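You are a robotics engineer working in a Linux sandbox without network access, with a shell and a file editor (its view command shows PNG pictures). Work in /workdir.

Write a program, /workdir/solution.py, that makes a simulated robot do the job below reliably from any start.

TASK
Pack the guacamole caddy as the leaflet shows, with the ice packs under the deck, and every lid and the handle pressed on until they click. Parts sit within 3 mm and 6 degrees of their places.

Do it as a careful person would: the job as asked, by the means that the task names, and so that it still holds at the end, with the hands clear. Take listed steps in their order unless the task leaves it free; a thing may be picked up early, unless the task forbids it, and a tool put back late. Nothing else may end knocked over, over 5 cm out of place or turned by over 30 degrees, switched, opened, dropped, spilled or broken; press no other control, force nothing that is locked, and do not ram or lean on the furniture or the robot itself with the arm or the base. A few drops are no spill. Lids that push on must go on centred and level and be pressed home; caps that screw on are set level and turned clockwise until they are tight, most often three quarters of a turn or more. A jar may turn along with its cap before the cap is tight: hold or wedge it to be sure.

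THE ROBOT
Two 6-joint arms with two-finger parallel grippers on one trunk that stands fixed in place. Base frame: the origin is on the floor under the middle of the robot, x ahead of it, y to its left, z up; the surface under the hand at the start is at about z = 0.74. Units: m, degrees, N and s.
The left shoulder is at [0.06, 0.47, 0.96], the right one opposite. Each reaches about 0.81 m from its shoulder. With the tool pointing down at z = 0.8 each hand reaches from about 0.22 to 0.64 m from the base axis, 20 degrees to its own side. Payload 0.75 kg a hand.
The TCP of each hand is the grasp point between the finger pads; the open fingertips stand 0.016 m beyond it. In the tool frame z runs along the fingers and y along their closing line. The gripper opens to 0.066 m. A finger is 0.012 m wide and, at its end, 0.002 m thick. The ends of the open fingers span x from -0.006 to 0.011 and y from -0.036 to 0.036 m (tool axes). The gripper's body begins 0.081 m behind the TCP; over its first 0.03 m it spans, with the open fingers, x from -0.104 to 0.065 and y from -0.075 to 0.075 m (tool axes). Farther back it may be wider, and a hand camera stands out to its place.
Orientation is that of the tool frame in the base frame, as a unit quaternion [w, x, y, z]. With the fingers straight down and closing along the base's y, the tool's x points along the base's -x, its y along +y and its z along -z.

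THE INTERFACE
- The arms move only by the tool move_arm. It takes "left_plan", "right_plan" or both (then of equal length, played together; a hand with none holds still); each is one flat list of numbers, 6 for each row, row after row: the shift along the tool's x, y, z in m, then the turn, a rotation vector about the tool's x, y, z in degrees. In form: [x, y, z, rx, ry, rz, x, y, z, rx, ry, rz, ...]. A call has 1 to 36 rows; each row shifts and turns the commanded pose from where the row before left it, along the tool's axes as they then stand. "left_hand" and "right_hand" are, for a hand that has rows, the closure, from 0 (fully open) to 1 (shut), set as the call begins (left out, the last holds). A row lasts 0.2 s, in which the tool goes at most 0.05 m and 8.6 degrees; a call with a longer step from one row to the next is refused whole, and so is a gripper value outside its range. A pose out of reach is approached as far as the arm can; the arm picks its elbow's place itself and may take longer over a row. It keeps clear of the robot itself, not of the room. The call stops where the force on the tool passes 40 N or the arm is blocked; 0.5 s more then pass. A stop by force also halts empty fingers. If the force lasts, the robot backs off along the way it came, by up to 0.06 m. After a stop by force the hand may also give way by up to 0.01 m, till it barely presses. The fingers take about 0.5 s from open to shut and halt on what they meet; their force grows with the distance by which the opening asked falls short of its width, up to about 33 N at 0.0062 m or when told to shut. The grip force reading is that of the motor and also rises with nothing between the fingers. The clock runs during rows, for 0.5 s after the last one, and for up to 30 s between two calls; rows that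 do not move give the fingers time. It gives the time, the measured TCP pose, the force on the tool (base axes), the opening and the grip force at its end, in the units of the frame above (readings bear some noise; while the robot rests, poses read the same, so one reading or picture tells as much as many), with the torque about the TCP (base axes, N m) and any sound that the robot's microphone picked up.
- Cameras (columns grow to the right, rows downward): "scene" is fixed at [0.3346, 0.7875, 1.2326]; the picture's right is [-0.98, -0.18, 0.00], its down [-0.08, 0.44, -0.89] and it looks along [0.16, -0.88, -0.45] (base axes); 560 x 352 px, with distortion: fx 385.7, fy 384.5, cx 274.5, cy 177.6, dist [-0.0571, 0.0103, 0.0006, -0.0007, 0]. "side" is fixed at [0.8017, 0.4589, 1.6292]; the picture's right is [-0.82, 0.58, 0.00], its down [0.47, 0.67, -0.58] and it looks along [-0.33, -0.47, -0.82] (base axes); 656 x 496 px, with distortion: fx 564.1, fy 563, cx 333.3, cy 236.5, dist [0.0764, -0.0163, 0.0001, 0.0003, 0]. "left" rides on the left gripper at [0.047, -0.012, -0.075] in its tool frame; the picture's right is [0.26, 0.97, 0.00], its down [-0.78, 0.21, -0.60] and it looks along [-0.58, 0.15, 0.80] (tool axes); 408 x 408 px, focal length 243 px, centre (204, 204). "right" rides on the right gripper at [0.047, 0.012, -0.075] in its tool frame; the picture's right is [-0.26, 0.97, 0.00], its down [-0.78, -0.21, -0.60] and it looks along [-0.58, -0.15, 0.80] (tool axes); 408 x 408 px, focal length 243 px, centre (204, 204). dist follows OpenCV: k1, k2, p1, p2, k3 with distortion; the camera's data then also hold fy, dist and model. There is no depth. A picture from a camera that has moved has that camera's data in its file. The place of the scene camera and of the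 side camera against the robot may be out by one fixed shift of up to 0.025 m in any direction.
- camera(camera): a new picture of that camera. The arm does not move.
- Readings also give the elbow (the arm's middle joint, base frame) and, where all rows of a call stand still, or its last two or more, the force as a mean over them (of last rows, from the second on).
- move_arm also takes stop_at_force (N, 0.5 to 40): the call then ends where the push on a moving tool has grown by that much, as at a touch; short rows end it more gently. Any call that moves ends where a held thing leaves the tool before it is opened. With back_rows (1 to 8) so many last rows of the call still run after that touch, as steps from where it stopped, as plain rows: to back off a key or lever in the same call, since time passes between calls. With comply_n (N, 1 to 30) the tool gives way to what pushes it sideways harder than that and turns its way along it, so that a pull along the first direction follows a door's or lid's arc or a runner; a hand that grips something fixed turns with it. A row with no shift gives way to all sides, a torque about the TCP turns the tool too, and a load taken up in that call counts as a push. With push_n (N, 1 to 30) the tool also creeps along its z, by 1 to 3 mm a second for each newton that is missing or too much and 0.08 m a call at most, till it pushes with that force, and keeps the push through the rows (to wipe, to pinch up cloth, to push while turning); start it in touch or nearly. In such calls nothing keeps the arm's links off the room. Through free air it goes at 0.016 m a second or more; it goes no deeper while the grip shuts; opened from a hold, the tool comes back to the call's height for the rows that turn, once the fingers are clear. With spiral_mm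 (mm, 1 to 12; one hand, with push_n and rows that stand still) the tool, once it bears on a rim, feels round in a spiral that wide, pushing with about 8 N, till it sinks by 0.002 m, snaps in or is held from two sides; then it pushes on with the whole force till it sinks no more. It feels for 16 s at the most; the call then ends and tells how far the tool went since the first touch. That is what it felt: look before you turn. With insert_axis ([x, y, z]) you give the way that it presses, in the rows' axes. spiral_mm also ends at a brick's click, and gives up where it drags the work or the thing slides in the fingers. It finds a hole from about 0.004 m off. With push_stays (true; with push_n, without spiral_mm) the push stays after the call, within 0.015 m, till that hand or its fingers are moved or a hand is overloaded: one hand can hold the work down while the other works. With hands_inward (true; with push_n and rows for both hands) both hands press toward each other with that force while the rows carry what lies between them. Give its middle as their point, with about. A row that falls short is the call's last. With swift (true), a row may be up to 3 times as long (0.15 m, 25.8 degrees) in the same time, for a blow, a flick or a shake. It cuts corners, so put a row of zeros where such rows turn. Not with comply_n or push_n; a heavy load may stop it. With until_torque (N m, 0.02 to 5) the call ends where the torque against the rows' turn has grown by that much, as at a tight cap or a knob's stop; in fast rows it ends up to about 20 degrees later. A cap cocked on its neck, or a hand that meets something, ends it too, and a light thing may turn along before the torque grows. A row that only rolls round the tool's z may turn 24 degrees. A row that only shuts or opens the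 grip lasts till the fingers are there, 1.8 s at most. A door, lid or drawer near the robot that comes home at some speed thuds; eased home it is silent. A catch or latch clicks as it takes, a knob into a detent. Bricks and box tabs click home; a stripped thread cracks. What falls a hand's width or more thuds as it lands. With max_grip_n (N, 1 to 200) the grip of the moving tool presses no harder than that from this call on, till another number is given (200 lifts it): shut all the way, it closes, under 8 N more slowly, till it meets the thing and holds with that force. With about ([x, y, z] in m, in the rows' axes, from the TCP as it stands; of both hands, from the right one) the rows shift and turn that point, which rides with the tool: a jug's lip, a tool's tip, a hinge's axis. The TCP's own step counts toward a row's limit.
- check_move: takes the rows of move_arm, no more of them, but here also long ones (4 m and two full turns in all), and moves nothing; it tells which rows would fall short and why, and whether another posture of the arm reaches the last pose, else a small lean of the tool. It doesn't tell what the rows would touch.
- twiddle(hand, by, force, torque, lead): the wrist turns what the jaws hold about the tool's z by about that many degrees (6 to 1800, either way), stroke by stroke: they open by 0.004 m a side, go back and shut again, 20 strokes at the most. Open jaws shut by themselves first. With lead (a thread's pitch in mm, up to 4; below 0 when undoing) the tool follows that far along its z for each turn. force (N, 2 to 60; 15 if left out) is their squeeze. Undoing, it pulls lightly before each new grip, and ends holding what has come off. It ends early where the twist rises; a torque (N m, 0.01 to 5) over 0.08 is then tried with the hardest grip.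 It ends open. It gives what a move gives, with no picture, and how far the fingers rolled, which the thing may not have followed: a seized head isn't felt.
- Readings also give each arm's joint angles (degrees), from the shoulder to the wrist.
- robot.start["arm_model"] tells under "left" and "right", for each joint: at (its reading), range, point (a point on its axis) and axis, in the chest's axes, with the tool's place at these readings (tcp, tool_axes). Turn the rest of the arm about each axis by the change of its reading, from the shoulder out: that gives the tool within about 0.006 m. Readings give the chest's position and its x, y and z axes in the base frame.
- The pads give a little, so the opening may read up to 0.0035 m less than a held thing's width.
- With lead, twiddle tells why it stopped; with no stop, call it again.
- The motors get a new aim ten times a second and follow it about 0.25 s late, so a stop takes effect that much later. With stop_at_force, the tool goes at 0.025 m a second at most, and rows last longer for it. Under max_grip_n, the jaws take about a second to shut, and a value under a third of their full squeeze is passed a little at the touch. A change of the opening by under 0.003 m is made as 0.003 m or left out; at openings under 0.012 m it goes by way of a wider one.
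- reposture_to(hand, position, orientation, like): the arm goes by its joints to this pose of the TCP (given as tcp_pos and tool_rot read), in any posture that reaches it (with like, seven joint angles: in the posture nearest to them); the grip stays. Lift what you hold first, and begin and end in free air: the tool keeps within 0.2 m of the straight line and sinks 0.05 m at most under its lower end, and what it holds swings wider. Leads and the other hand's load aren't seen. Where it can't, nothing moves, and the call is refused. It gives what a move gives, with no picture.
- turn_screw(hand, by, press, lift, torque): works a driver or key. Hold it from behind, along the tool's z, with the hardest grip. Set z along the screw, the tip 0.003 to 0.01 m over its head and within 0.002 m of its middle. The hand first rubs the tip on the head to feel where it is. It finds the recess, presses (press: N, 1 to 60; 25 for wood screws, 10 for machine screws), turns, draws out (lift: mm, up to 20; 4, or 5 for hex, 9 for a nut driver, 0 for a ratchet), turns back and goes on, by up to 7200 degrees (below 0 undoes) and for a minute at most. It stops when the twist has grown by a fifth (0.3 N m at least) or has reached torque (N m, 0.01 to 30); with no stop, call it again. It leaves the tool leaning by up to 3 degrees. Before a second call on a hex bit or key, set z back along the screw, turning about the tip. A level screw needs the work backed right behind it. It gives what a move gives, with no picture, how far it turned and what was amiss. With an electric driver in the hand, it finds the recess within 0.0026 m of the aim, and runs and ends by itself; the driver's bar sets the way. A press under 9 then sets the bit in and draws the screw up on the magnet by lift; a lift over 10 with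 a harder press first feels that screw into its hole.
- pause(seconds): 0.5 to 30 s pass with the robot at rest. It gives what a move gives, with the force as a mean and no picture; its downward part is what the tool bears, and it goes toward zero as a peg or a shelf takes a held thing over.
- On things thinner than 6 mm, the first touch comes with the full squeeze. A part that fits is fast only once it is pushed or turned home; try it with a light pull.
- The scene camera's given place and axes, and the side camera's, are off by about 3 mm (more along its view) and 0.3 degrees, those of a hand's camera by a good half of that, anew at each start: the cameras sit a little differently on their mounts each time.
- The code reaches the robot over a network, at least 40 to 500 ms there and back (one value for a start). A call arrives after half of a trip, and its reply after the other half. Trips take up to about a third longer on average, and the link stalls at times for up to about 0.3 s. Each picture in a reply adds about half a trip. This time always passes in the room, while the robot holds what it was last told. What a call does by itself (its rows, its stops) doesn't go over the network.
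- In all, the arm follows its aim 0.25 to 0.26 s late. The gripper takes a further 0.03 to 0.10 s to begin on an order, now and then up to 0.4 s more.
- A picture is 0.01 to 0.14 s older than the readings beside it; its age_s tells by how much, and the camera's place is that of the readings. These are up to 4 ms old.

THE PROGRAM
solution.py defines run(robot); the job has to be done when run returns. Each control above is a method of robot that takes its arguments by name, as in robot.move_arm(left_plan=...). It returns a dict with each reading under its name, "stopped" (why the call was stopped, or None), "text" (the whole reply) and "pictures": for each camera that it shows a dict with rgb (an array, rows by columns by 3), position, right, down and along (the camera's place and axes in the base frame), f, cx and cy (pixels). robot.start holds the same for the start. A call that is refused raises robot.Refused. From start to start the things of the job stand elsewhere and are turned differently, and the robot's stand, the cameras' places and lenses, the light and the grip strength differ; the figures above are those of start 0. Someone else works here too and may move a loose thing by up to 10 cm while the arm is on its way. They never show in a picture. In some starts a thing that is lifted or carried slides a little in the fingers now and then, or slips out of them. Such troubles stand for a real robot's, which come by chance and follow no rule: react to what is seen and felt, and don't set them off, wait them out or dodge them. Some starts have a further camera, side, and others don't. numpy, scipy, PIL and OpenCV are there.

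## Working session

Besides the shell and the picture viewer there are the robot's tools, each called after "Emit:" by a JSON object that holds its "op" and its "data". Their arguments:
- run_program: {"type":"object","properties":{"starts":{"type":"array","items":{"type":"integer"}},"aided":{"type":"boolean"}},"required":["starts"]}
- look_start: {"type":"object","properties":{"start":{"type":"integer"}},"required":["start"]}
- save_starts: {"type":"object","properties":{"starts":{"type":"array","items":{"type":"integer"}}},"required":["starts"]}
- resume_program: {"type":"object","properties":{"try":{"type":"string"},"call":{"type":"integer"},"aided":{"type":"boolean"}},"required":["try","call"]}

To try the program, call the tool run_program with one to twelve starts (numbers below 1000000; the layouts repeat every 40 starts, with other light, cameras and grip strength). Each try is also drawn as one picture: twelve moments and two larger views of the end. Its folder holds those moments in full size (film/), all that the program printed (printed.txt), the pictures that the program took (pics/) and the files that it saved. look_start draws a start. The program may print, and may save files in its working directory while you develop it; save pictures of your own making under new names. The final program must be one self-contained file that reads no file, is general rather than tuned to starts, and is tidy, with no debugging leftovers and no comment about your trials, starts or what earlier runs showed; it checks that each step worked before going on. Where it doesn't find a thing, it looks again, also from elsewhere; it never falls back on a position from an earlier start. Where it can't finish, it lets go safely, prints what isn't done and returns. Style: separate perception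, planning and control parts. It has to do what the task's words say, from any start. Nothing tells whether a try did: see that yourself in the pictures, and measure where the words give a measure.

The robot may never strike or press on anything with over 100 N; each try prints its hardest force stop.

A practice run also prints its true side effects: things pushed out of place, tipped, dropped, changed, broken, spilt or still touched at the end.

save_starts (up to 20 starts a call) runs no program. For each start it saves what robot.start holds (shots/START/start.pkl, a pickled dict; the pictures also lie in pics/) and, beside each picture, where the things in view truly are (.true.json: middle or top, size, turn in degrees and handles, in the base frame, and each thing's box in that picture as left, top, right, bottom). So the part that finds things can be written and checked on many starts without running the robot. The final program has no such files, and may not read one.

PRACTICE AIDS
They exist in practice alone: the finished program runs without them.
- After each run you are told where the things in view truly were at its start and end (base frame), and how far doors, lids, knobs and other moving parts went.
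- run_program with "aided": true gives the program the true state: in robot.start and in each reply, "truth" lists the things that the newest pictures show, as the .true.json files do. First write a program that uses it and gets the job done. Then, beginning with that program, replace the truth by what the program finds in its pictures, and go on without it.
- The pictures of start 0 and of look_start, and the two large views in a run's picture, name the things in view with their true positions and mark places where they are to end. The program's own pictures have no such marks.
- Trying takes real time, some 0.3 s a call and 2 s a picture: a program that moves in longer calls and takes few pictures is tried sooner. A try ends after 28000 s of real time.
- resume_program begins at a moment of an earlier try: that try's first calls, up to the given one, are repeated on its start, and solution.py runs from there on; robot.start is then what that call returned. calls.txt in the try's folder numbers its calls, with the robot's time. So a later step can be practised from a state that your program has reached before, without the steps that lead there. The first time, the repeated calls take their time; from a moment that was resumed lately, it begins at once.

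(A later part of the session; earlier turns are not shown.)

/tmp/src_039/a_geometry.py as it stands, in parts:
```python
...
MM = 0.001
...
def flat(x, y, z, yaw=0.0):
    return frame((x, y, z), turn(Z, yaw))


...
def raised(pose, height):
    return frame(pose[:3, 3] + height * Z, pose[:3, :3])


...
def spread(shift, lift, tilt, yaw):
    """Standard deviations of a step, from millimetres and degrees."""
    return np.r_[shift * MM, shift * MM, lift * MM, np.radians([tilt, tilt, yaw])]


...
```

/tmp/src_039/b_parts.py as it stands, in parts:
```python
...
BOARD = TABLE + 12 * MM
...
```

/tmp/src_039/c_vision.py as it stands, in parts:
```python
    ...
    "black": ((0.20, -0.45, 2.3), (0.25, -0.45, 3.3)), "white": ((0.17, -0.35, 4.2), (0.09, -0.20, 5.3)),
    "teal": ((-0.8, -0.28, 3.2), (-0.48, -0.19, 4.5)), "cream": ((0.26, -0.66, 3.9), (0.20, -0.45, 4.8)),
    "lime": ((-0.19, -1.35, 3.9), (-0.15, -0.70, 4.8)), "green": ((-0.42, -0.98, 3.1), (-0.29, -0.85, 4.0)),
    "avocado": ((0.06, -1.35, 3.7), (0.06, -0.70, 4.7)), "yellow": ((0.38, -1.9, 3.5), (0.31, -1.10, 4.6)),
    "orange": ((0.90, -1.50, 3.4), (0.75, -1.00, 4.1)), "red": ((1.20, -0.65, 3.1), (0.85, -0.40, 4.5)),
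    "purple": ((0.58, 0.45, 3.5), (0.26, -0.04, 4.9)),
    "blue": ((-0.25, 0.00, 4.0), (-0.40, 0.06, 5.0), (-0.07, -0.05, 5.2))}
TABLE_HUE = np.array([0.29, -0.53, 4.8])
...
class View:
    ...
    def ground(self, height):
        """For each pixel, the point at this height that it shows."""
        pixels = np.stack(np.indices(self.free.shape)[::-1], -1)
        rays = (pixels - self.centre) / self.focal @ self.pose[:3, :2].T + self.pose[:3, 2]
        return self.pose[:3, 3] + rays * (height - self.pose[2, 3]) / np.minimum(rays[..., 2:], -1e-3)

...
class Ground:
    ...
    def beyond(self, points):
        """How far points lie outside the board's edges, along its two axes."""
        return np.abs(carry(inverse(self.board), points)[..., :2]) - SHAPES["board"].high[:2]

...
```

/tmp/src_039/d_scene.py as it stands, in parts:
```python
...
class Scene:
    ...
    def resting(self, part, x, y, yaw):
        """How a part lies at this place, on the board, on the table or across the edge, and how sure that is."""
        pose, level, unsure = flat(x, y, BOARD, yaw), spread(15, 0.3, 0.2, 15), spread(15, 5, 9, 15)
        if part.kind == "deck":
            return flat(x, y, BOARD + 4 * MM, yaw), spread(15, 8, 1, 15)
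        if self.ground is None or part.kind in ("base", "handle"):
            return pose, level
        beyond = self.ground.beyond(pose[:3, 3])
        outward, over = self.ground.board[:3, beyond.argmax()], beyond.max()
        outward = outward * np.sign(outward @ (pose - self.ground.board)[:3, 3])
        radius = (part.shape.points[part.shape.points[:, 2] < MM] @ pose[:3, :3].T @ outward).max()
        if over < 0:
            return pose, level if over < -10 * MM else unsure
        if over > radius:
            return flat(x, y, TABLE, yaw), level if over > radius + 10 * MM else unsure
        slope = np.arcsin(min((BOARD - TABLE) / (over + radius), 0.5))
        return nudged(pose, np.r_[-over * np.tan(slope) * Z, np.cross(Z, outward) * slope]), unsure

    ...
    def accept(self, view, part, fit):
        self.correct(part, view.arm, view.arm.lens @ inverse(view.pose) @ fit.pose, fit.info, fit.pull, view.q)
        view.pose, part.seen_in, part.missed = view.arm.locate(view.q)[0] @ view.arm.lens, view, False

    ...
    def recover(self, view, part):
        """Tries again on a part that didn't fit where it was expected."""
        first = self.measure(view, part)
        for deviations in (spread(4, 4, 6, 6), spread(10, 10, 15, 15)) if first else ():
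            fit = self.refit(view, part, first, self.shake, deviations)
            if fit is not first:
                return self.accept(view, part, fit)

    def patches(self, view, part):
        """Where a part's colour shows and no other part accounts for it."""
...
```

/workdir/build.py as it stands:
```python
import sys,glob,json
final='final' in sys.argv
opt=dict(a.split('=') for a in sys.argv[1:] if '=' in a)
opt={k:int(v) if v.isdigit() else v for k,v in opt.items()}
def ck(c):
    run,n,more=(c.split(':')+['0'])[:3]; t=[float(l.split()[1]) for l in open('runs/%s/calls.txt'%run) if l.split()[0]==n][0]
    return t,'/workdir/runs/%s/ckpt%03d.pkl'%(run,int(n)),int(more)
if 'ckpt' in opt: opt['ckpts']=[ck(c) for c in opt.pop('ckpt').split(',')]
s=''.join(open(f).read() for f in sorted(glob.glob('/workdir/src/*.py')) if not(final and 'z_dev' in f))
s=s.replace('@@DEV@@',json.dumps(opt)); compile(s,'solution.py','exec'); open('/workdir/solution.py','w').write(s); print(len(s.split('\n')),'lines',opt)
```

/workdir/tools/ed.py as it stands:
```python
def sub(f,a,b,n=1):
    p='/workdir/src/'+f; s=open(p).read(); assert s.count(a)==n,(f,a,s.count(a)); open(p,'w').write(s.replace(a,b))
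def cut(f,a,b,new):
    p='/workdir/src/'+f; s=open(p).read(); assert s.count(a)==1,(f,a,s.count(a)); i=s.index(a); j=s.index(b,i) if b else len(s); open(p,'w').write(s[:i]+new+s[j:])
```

```bash
cd /workdir/tools; cat > e.py <<'E'
from ed import *
sub('c_vision.py','''    "teal": ((-0.8, -0.28, 3.2), (-0.48, -0.19, 4.5)), "cream": ((0.26, -0.66, 3.9), (0.20, -0.45, 4.8)),
''','''    "cream": ((0.26, -0.66, 3.9), (0.20, -0.45, 4.8), (0.16, -0.38, 5.1)),
''')
sub('c_vision.py','''    "purple": ((0.58, 0.45, 3.5), (0.26, -0.04, 4.9)),
''','''    "purple": ((0.58, 0.45, 3.5), (0.26, -0.04, 4.9)), "teal": ((-0.8, -0.28, 3.2), (-0.48, -0.19, 4.5)),
''')
E
python e.py; cd ..; grep "== call" runs/039_start28/log.txt | head -14
```

```text
== call 0 t 0 packed 0 cpu 0.8
== call 16 t 26.0 packed 0 cpu 17.6
== call 80 t 210.6 packed 0 cpu 29.8
== call 96 t 246.4 packed 0 cpu 33.8
== call 107 t 270.5 packed 0 cpu 35.6
== call 127 t 319.6 packed 0 cpu 38.6
== call 164 t 391.0 packed 1 cpu 41.4
== call 181 t 433.4 packed 1 cpu 44.9
== call 210 t 492.6 packed 2 cpu 47.5
== call 230 t 541.4 packed 2 cpu 50.1
== call 278 t 633.9 packed 3 cpu 52.9
== call 350 t 817.1 packed 3 cpu 65.4
== call 418 t 991.2 packed 3 cpu 78.8
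== call 482 t 1158.3 packed 3 cpu 90.2
```

```bash
cd /workdir; python build.py ckpt=039_start28:278:1 effort=12
```

```text
2501 lines {'effort': 12, 'ckpts': [(634.1, '/workdir/runs/039_start28/ckpt278.pkl', 1)]}
```

Emit:
{"op": "resume_program", "data": {"try": "039_start28", "call": 278, "aided": true}}

```text
start 28: the program ran to its end; ended at 829 s after 85 calls; force stops 0; side effects: none; picture: runs/040_start28/film.png
truly, at the start (base frame, m): blue ice pack middle [0.47, 0.304, 0.761], turned 129.0 degrees; blue ice pack middle [0.5, 0.12, 0.761], turned 0.0 degrees; white cup deck middle [0.65, 0.195, 0.765], turned -90.0 degrees; guacamole tub middle [0.359, 0.119, 0.767], turned 8.0 degrees; red tomato cup middle [0.63, -0.305, 0.777], turned -90.0 degrees; purple onion cup middle [0.712, -0.305, 0.777], turned -90.0 degrees; green cilantro cup middle [0.63, -0.39, 0.777], turned -90.0 degrees; yellow corn cup middle [0.696, -0.42, 0.777], turned 171.0 degrees; orange chili shaker middle [0.59, -0.455, 0.8], turned -90.0 degrees; green tub cover middle [0.416, -0.059, 0.762], turned -14.0 degrees; white cup lid middle [0.534, -0.301, 0.764], turned 178.0 degrees; white cup lid middle [0.546, -0.392, 0.764], turned -90.0 degrees; white cup lid middle [0.459, -0.305, 0.764], turned -90.0 degrees; white cup lid middle [0.436, -0.209, 0.764], turned -127.0 degrees; carrying handle middle [0.59, -0.508, 0.825], turned 0.0 degrees; long walnut board middle [0.59, -0.1, 0.758], turned -90.0 degrees
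truly, at the end (base frame, m): blue ice pack middle [0.562, -0.174, 0.765], turned -63.0 degrees; blue ice pack middle [0.491, -0.037, 0.765], turned -63.0 degrees; white cup deck middle [0.526, -0.105, 0.8], turned -63.0 degrees; guacamole tub middle [0.489, -0.032, 0.803], turned 117.0 degrees; red tomato cup middle [0.63, -0.305, 0.777], turned -90.0 degrees; purple onion cup middle [0.712, -0.305, 0.777], turned -90.0 degrees; green cilantro cup middle [0.63, -0.39, 0.777], turned -90.0 degrees; yellow corn cup middle [0.696, -0.42, 0.777], turned 171.0 degrees; orange chili shaker middle [0.59, -0.455, 0.8], turned -90.0 degrees; green tub cover middle [0.331, -0.31, 0.752], turned 0.0 degrees; white cup lid middle [0.534, -0.301, 0.764], turned 178.0 degrees; white cup lid middle [0.546, -0.392, 0.764], turned -90.0 degrees; white cup lid middle [0.459, -0.305, 0.764], turned -90.0 degrees; white cup lid middle [0.436, -0.209, 0.764], turned -127.0 degrees; carrying handle middle [0.59, -0.508, 0.825], turned 0.0 degrees; teal caddy base middle [0.527, -0.106, 0.78], turned -63.0 degrees
calls 363 pics 23 t 828.4 real 219 cpu 25
```

```bash
cd /workdir/runs; grep "^#\|TROUBLE\|SEATED\|FALLEN" 040_start28/log.txt | grep -v visit | cut -c1-150 | head -30; for s in 22 23 24 26 29; do echo == $s; grep -A9 "TROUBLE" 039_start$s/log.txt | grep "^#\|FALLEN" | grep -v visit | cut -c1-150; done; for s in 21 22 23 24 25 26 27 29 30; do echo $s snaps $(grep -c "snap'\|snap\"\|click" 039_start$s/log.txt) sinks $(grep -c SINK 039_start$s/log.txt) feel $(grep -c FEEL 039_start$s/log.txt) reach $(grep -c "out of reach" 039_start$s/log.txt); done
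```

```text
#278 t0 fill seat[487.8 -30.6 776.7]
#278 t0 inspect tub  True
  #287 FALLEN tub 3 False [500.   0. 777.] tilt 0.0 []
#287 t656 inspect tub  False
#292 t672 inspect tub  False
#294 t676 inspect tub  False
#297 t684 inspect tub  False
  #305 FALLEN tub 3 True [358.4 120.3 765.3] tilt 82.8 tub:204/0.90 tub:202/0.89 tub:205/0.88 [([0.361, 0.119, 0.767], 83)]
#305 t706 shift tub
#305 t706 stage tub left(-22, 0)/h90/p90/c20.5>[330.  50. 751.]/az-90/p28
#305 t706 take tub left(-22, 0)/h90/p90/c20.5
#314 t729 set_down [330.  50. 751.]/az-90/p28
#324 t750 fill seat[487.7 -30.6 776.5]
#324 t750 inspect tub  True
  #330 FALLEN tub 3 True [331.3  54.6 764.9] tilt 0.2 tub:161/0.95 tub:161/0.95 tub:161/0.95 [([0.334, 0.053, 0.765], 0)]
#330 t763 take tub right(0, 0)/h90/p16/c8.2
#340 t792 insert seat[487.7 -30.6 776.7]
#362 t828 verify tub seat[487.5 -30.7 776.7]
SEATED tub [ 0.5 -0.2  0.1] tilt 0.9 yaw 0.3
== 22
#123 TROUBLE the ice left the fingers
#123 t263 inspect ice  True
#426 TROUBLE the yellow left the fingers
#426 t745 inspect yellow  True
== 23
#162 TROUBLE the deck left the fingers
#162 t354 inspect deck  True
#201 TROUBLE the deck left the fingers
#201 t444 inspect deck  True
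#437 TROUBLE the tub left the fingers
#437 t813 inspect tub  True
== 24
#85 TROUBLE the ice has moved
#85 t191 fill seat[ 538.3 -203.6  756.2]
#85 t191 take ice right(0, 0)/h90/p25/c8.9
== 26
#286 TROUBLE the purple is not where it was
#286 t540 inspect purple  True
== 29
#29 TROUBLE the fingers met something 13 mm short of the tub
21 snaps 6 sinks 22 feel 3 reach 0
22 snaps 6 sinks 22 feel 1 reach 0
23 snaps 6 sinks 29 feel 1 reach 0
24 snaps 6 sinks 21 feel 0 reach 0
25 snaps 6 sinks 25 feel 1 reach 0
26 snaps 6 sinks 26 feel 0 reach 0
27 snaps 6 sinks 25 feel 1 reach 0
29 snaps 6 sinks 25 feel 0 reach 0
30 snaps 6 sinks 21 feel 0 reach 0
```

```bash
cd /workdir/runs; sed -n '/^#16 /,/^#4[0-9] t.* set_down/p' 039_start29/log.txt | cut -c1-175 | head -52
```

```text
#16 t25 fetch_base
#16 t25 shift tub
#16 t25 stage tub left(0, 0)/h90/p30/c6.3>[ 300. -160.  740.]/az15/p0
#16 t25 take tub left(0, 0)/h90/p30/c6.3
 #16 t25 travel right [ 280. -470. 1020.]/az-0/p0
    #17 follow  moved [  54.6 -279.7  -61.7] err [ 0.2  0.2  1.9  0.1 -0.1 -0. ] F [-0.3  0.4 -0.2] w 66.0
    #18 jaws 0.066 moved [-0.1  0.1  0.1] err [-0.1  0.1  0.1  0.   0.  -0. ] F [ 1.1  0.4 -0.9] w 66.0
 #18 t56 travel left [471.5  30.8 869.8]/az-90/p30
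    #19 follow  moved [ 216.2 -298.6 -182.2] err [ 1.2  1.9  1.8  0.1 -0.2  0.1] F [ 0.7 -0.9  0.5] w 66.0
   #20 look left bas:201/0.72 tub:171/0.93 cov:73/0.89 red:35/0.75 gre:37/0.73 yel:30/0.67 lid:32/0.65 lid:30/0.75 lid:33/0.75 lid:39/0.88 sha:27/0.85 han:98/0.87
      err tub[4 1 0] cov[7 1 0] red[9 3 0] gre[10  2  0] yel[9 3 0] lid[8 2 0] lid[9 2 0] lid[9 1 0] lid[9 0 0]t20/20 sha[10  1  0] han[11  1  0]
    #21 follow  moved [  1.   -2.8 -42.6] err [-0.1  0.5  1.3 -0.2 -0.2  0.1] F [-3.9  2.4  0.1] w 66.0
   #22 look left bas:179/0.68 tub:239/0.62 cov:55/0.75 red:26/0.68 gre:32/0.70 yel:27/0.70 lid:32/0.75 lid:27/0.82 lid:31/0.79 lid:40/0.84 sha:27/0.91 han:96/0.89
      err cov[7 1 0] red[9 3 0] gre[10  2  0] yel[9 3 0] lid[8 2 0] lid[9 2 0] lid[9 1 0] lid[9 0 0]t20/20 sha[10  1  0] han[11  1  0]
     recover tub tub:242/0.62 tub:371/0.52 tub:302/0.64 False [0. 0. 0. 0. 0. 0.]
    #23 follow  moved [  3.9  -4.6 -12.5] err [ 2.2 -3.8 14.2 -1.2 -1.  -0.2] F [-3.2  3.   6.4] w 65.6
    #24 trim  moved [ 0.2  0.6 -0.7] err [ 2.4 -3.3 13.5 -0.6 -1.5 -0.3] F [-0.2 -0.1  7.5] w 66.0
    #25 trim  moved [-0.  -0.2  0. ] err [ 2.4 -3.5 13.6 -0.5 -1.4 -0. ] F [-3.2  2.2  7.9] w 66.0
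    #26 trim  moved [0.3 0.1 0.2] err [ 2.6 -3.4 13.8 -0.8 -1.  -0.3] F [0.9 1.5 9.1] w 66.0
    #27 trim  moved [ 0.2  0.4 -0.5] err [ 2.8 -3.  13.3 -0.6 -0.9 -0.2] F [-0.6  0.6 12.1] w 65.6
    #28 jaws 0.066 moved [ 0.1  0.  -0.1] err [ 0.1  0.  -0.1  0.  -0.   0. ] F [-1.8  1.7 12.8] w 65.6
    #29 follow  moved [-2.5  2.3 45.6] err [-1.7  1.9 -4.1  0.7  0.6  0.2] F [-0.7 -0.2 -0.7] w 66.0
#29 TROUBLE the fingers met something 13 mm short of the tub
== call 29 t 79.6 packed 0 cpu 28.4
#29 t80 visit right   
 #29 t80 travel left [ 280.  380. 1020.]/az-0/p0
    #30 follow  moved [-189.7  350.3  157.8] err [ 2.  -0.9 -0.8  0.1  0.2  0.2] F [ 2.4 -1.9  1.5] w 66.0
 #30 t85 travel right [ 554.9 -144.4  917.1]/az33/p25
    #31 follow  moved [ 276.1  324.  -104.8] err [ 1.1 -1.5 -2.4 -0.1  0.1 -0.1] F [-2.8 -2.   0.1] w 66.0
   #32 look right bas:397/0.85 dec:18/0.95 pur:33/0.91
      err bas[7 3 1] dec[5 4 0] pur[9 4 0]
#32 t90 visit left   
 #32 t90 travel right [ 280. -470. 1020.]/az-0/p0
    #33 follow  moved [-276.6 -323.9  106.6] err [-0.4  0.6  1.2  0.1 -0.3  0.1] F [1.8 0.3 0.1] w 66.0
 #33 t95 travel left [414.7 222.8 897.6]/az-35/p25
    #34 follow  moved [ 133.5 -156.1 -119.5] err [-0.1  1.4  1.7  0.   0.1  0.1] F [-0.8  0.7 -0.1] w 66.0
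   #35 look left bas:145/0.80 dec:299/0.91 ice:58/0.91 ice:84/0.95
      err dec[4 4 0] ice[3 3 0] ice[4 2 0]
#35 t98 visit left   
 #35 t98 travel left [413.2  90.3 913.4]/az-47/p25
    #36 follow  moved [  -4.4 -132.5   10.6] err [-3.2  1.2 -3.5  0.4  0.4  0. ] F [-2.5  2.6 -1.8] w 66.0
   #37 look left bas:290/0.74 bas:274/0.77 dec:120/0.94 ice:47/0.96 tub:242/0.41 cov:15/0.69 red:31/0.83 pur:30/0.90 gre:36/0.74 yel:32/0.83 han:29/0.86 tub:242/0.45 tub:196/0
      err dec[4 4 0] ice[4 3 0] tub[7 2 0] cov[7 1 0] red[9 3 0] pur[9 3 0] gre[10  2  0] yel[9 3 0] han[11  2  0]
#37 t102 fetch_base
#37 t102 shift tub
#37 t102 stage tub right(0, 0)/h90/p16/c6.2>[ 330. -400.  740.]/az30/p0
#37 t102 take tub right(0, 0)/h90/p16/c6.2
 #37 t102 travel left [ 280.  380. 1020.]/az-0/p0
    #38 follow  moved [-127.5  287.5  108.2] err [ 1.6 -0.8 -0.9 -0.  -0.4  0.1] F [ 2.7 -1.8 -0.3] w 66.0
    #39 jaws 0.066 moved [0. 0. 0.] err [0. 0. 0. 0. 0. 0.] F [1.4 0.  0.6] w 66.0
 #39 t112 travel right [492.5 -36.2 872.5]/az89/p16
    #40 follow  moved [ 213.   432.7 -147. ] err [-0.9 -0.8  1.8 -0.1 -0.3 -0. ] F [-0.7 -0.7  0.1] w 66.0
```

```bash
cd /workdir/runs; for s in 21 22 23 24 25 26 27 29 30; do awk -v s=$s '/^#[0-9]+ t[0-9]+ (take|insert|verify|draw|set_down|visit)/{c=$1" "$3} /recover/{print s,c,$0}' 039_start$s/log.txt; done | cut -c1-150 | head -50; python -c "
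import cv2,numpy as np
cv2.imwrite('/workdir/view/a.jpg',np.hstack([cv2.resize(cv2.imread('039_start29/look%03d.jpg'%n),(560,560)) for n in (20,22)]))"
```

```text
21 #217 set_down      recover deck dec:439/0.43 dec:464/0.86 True [ -1.    0.4 -16.2  -0.   -0.1  -0.2]
21 #526 insert      recover lid lid:117/0.60 lid:115/0.61 lid:115/0.60 False [0. 0. 0. 0. 0. 0.]
22 #186 set_down      recover deck dec:450/0.49 dec:472/0.88 True [ -0.2   0.7 -15.8  -0.4  -0.   -0.1]
23 #179 set_down      recover deck dec:428/0.47 dec:447/0.86 True [  0.1   0.8 -16.5  -0.   -0.1   0. ]
24 #170 set_down      recover deck dec:446/0.43 dec:473/0.73 True [  0.    0.1 -14.3  -0.5  -3.4  -0.2]
25 #152 set_down      recover deck dec:480/0.50 dec:482/0.87 True [ -0.4   0.3 -15.4   0.   -0.   -0.2]
26 #182 set_down      recover deck dec:475/0.46 dec:473/0.86 True [ -0.3  -0.3 -15.3  -0.1   0.1  -0.1]
26 #281 take      recover purple pur:261/0.18 pur:263/0.27 False [0. 0. 0. 0. 0. 0.]
27 #155 set_down      recover deck dec:447/0.43 dec:473/0.84 True [ -1.4  -0.2 -15.6  -0.5   0.1  -0.4]
29 #16 take      recover tub tub:242/0.62 tub:371/0.52 tub:302/0.64 False [0. 0. 0. 0. 0. 0.]
29 #186 set_down      recover deck dec:474/0.48 dec:482/0.82 True [ -0.8  -0.4 -15.9  -0.2  -0.1  -0.2]
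30 #162 set_down      recover deck dec:432/0.48 dec:442/0.85 True [  1.1  -1.2 -15.3  -0.1  -0.1  -0.1]
```

View /workdir/view/a.jpg

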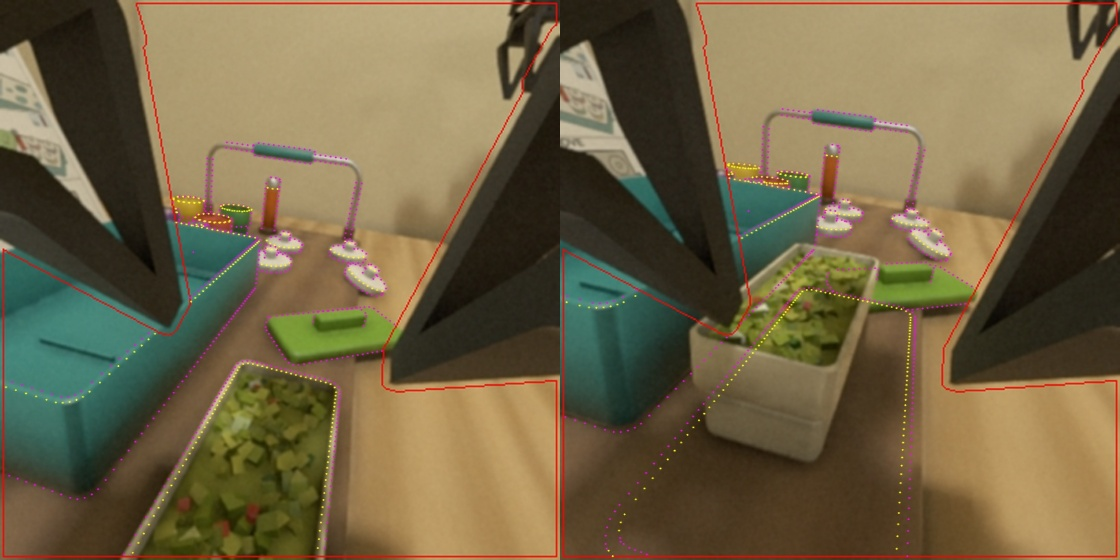

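```bash
cd /workdir/tools; cat > e.py <<'E'
from ed import *
sub('d_scene.py','''            if fit is not first:
                return self.accept(view, part, fit)
''','''            if fit is not first:
                return self.accept(view, part, fit)
        part.missed |= bool(first) and first.count > 60 and part.parent is None
''')
sub('d_scene.py','''        if part.kind == "deck":
            return flat(x, y, BOARD + 4 * MM, yaw), spread(15, 8, 1, 15)
''','''        if part.kind == "deck" and (self.ground is None or self.ground.beyond(pose[:3, 3]).max() < 0):
            return raised(pose, 4 * MM), spread(15, 8, 1, 15)
''')
sub('d_scene.py','''        """How a part lies at this place, on the board, on the table or across the edge, and how sure that is."""''','''        """How a part lies at this place, on the board, on the table or across the edge, and how sure that is.

        On the board, the deck may or may not be on its spacers."""''')
E
python e.py; cd ../runs; ls 039_start21 | grep -v "^look\|^ckpt"; ls 039_start21/film | head -20; du -sh 039_start21 039_start21/pics
```

```text
calls.txt
film
film.png
log.txt
moves.pkl
pics
printed.txt
solution.py
survey.jpg
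survey.pkl
00_0s.png
01_59s.png
02_96s.png
03_153s.png
04_218s.png
05_303s.png
06_391s.png
07_535s.png
08_737s.png
09_913s.png
10_1068s.png
11_1211s.png
174M	039_start21
```

View /workdir/runs/039_start23/film.png

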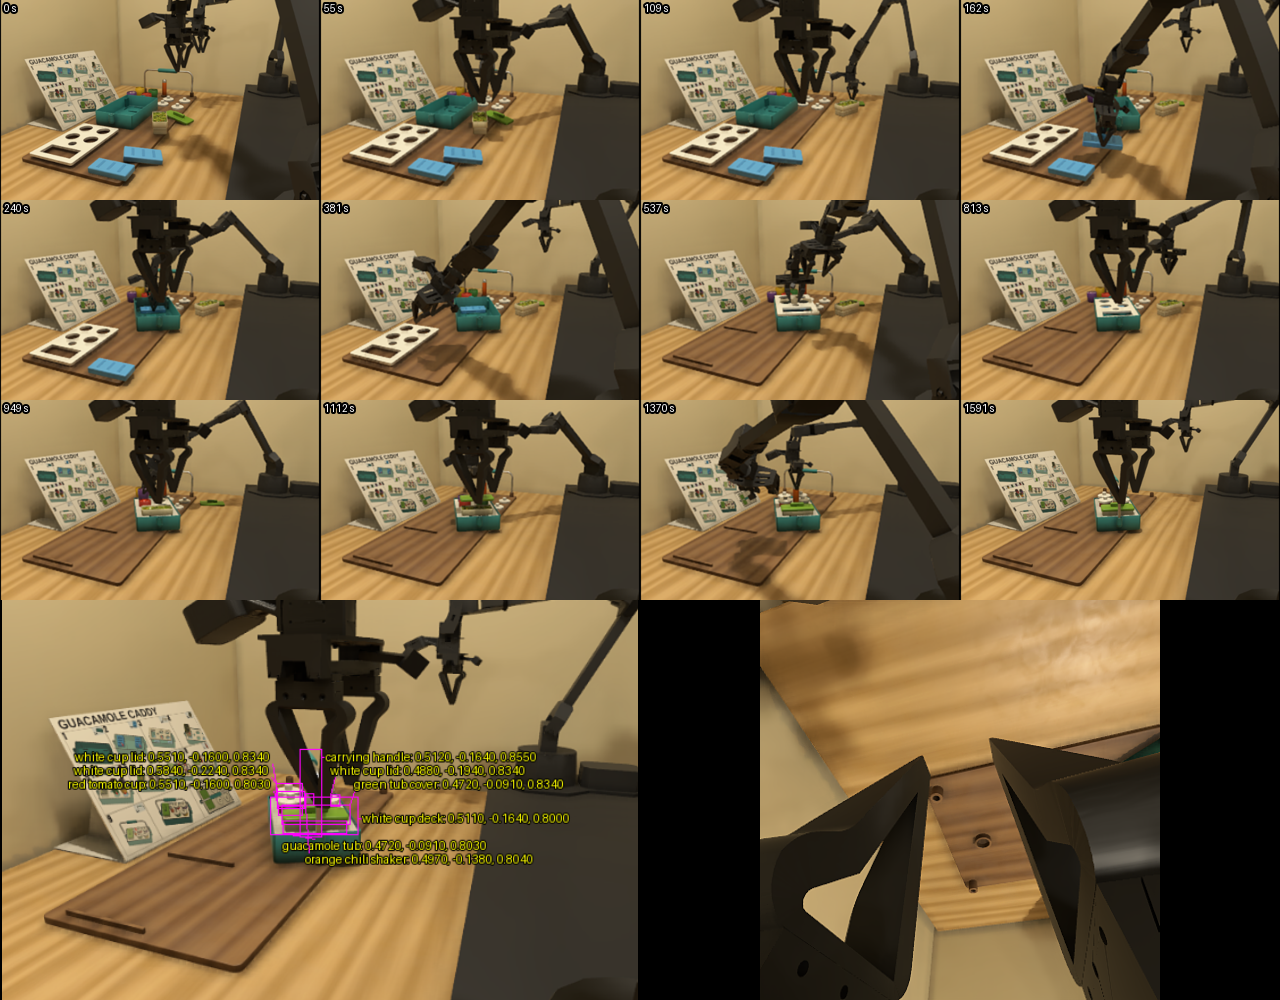

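```bash
cd /workdir/runs; for s in 21 22 23 24 25 26 27 29 30; do awk -v s=$s '/^#[0-9]+ t[0-9]+ insert/{ins=1;n=0;l=""} /SINK/{if(ins){k=$3;n++;l=l" "$5">"$7"/"$9}} /FEEL/{l=l" F"$5} /-> snap/{l=l" "$3} /^#[0-9]+ t[0-9]+ (verify)/{if(ins&&(n>1||l~/F/))print s,k,l;ins=0} /set_down/{ins=0}' 039_start$s/log.txt; done; cat 039_start*/log.txt | awk '/SEATED/{k=$2; gsub(/[\[\]]/," "); a=sqrt($3*$3+$4*$4); if(a>A[k])A[k]=a; h=$5<0?-$5:$5; if(h>H[k])H[k]=h; if($7>T[k])T[k]=$7} END{for(k in A)print k,A[k],H[k],T[k]}'
```

```text
21 ice  0.5>2.7/5.4 F3.9 0.7>2.1/6.4 F2.8 0.5>1.9/6.3 F0.1
22 ice  0.6>2.7/5.6 F0.0
22 green  0.4>2.9/25.7 0.6>1.0/0.8
22 lid  0.2>1.3/4.4 0.5>1.5/1.6 True
23 ice  0.7>2.6/5.5 F0.1
23 deck  0.5>1.3/7.5 0.5>2.0/12.5 2.5>2.5/11.6 1.7>1.9/12.2 0.3>1.2/7.8 1.5>2.7/6.1 0.7>0.6/0.7
23 green  0.1>2.3/25.3 0.2>1.1/0.4
23 lid  0.5>1.5/3.7 0.5>0.2/1.4 True
23 shaker  0.8>1.2/3.6 0.5>0.8/0.5
24 shaker  0.5>1.6/46.9 0.3>0.9/-0.4
25 ice  0.7>2.4/5.4 F0.1
25 deck  0.3>3.1/12.8 1.8>1.4/7.5 1.8>1.2/0.7
25 red  0.3>3.2/25.0 0.6>0.3/0.2
25 green  0.7>2.3/25.7 0.5>1.6/25.3 0.6>0.7/0.6
26 green  0.1>2.9/26.0 0.5>2.0/25.7 0.5>2.0/25.6 0.5>2.9/26.0 1.2>1.2/0.8
26 lid  0.7>1.2/5.4 0.5>1.2/2.1 True
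26 handle  0.9>1.7/27.2 1.2>2.8/2.8 True
27 ice  0.6>3.1/4.9 F0.0
27 deck  0.6>2.4/11.2 0.6>3.4/11.7 0.6>0.7/0.8
27 red  0.6>2.3/25.7 0.5>1.3/26.1 0.6>2.0/0.4
27 green  1.3>2.0/25.6 0.6>0.4/0.5
29 deck  1.6>1.9/6.0 1.0>0.5/0.6
29 green  1.3>2.0/25.7 0.3>2.5/25.4 0.3>1.8/25.1 0.4>1.2/25.7 0.7>0.9/0.4
30 deck  0.7>2.4/10.6 0.3>1.1/1.0
tub 1.61555 0.8 0.7
purple 1.41421 0.4 1.1
red 0.905539 0.8 1.5
yellow 1.02956 0.7 1.8
deck 1.2083 0.5 0.4
ice 2.60768 1.3 2.3
shaker 2.41868 1.8 2.5
green 0.6 0.7 1.4
```

```bash
cd /workdir; python build.py; cp -r src /tmp/src_041; rm -rf runs/00* runs/01* 2>/dev/null; du -sh runs
```

```text
2504 lines {}
7.2G	runs
```

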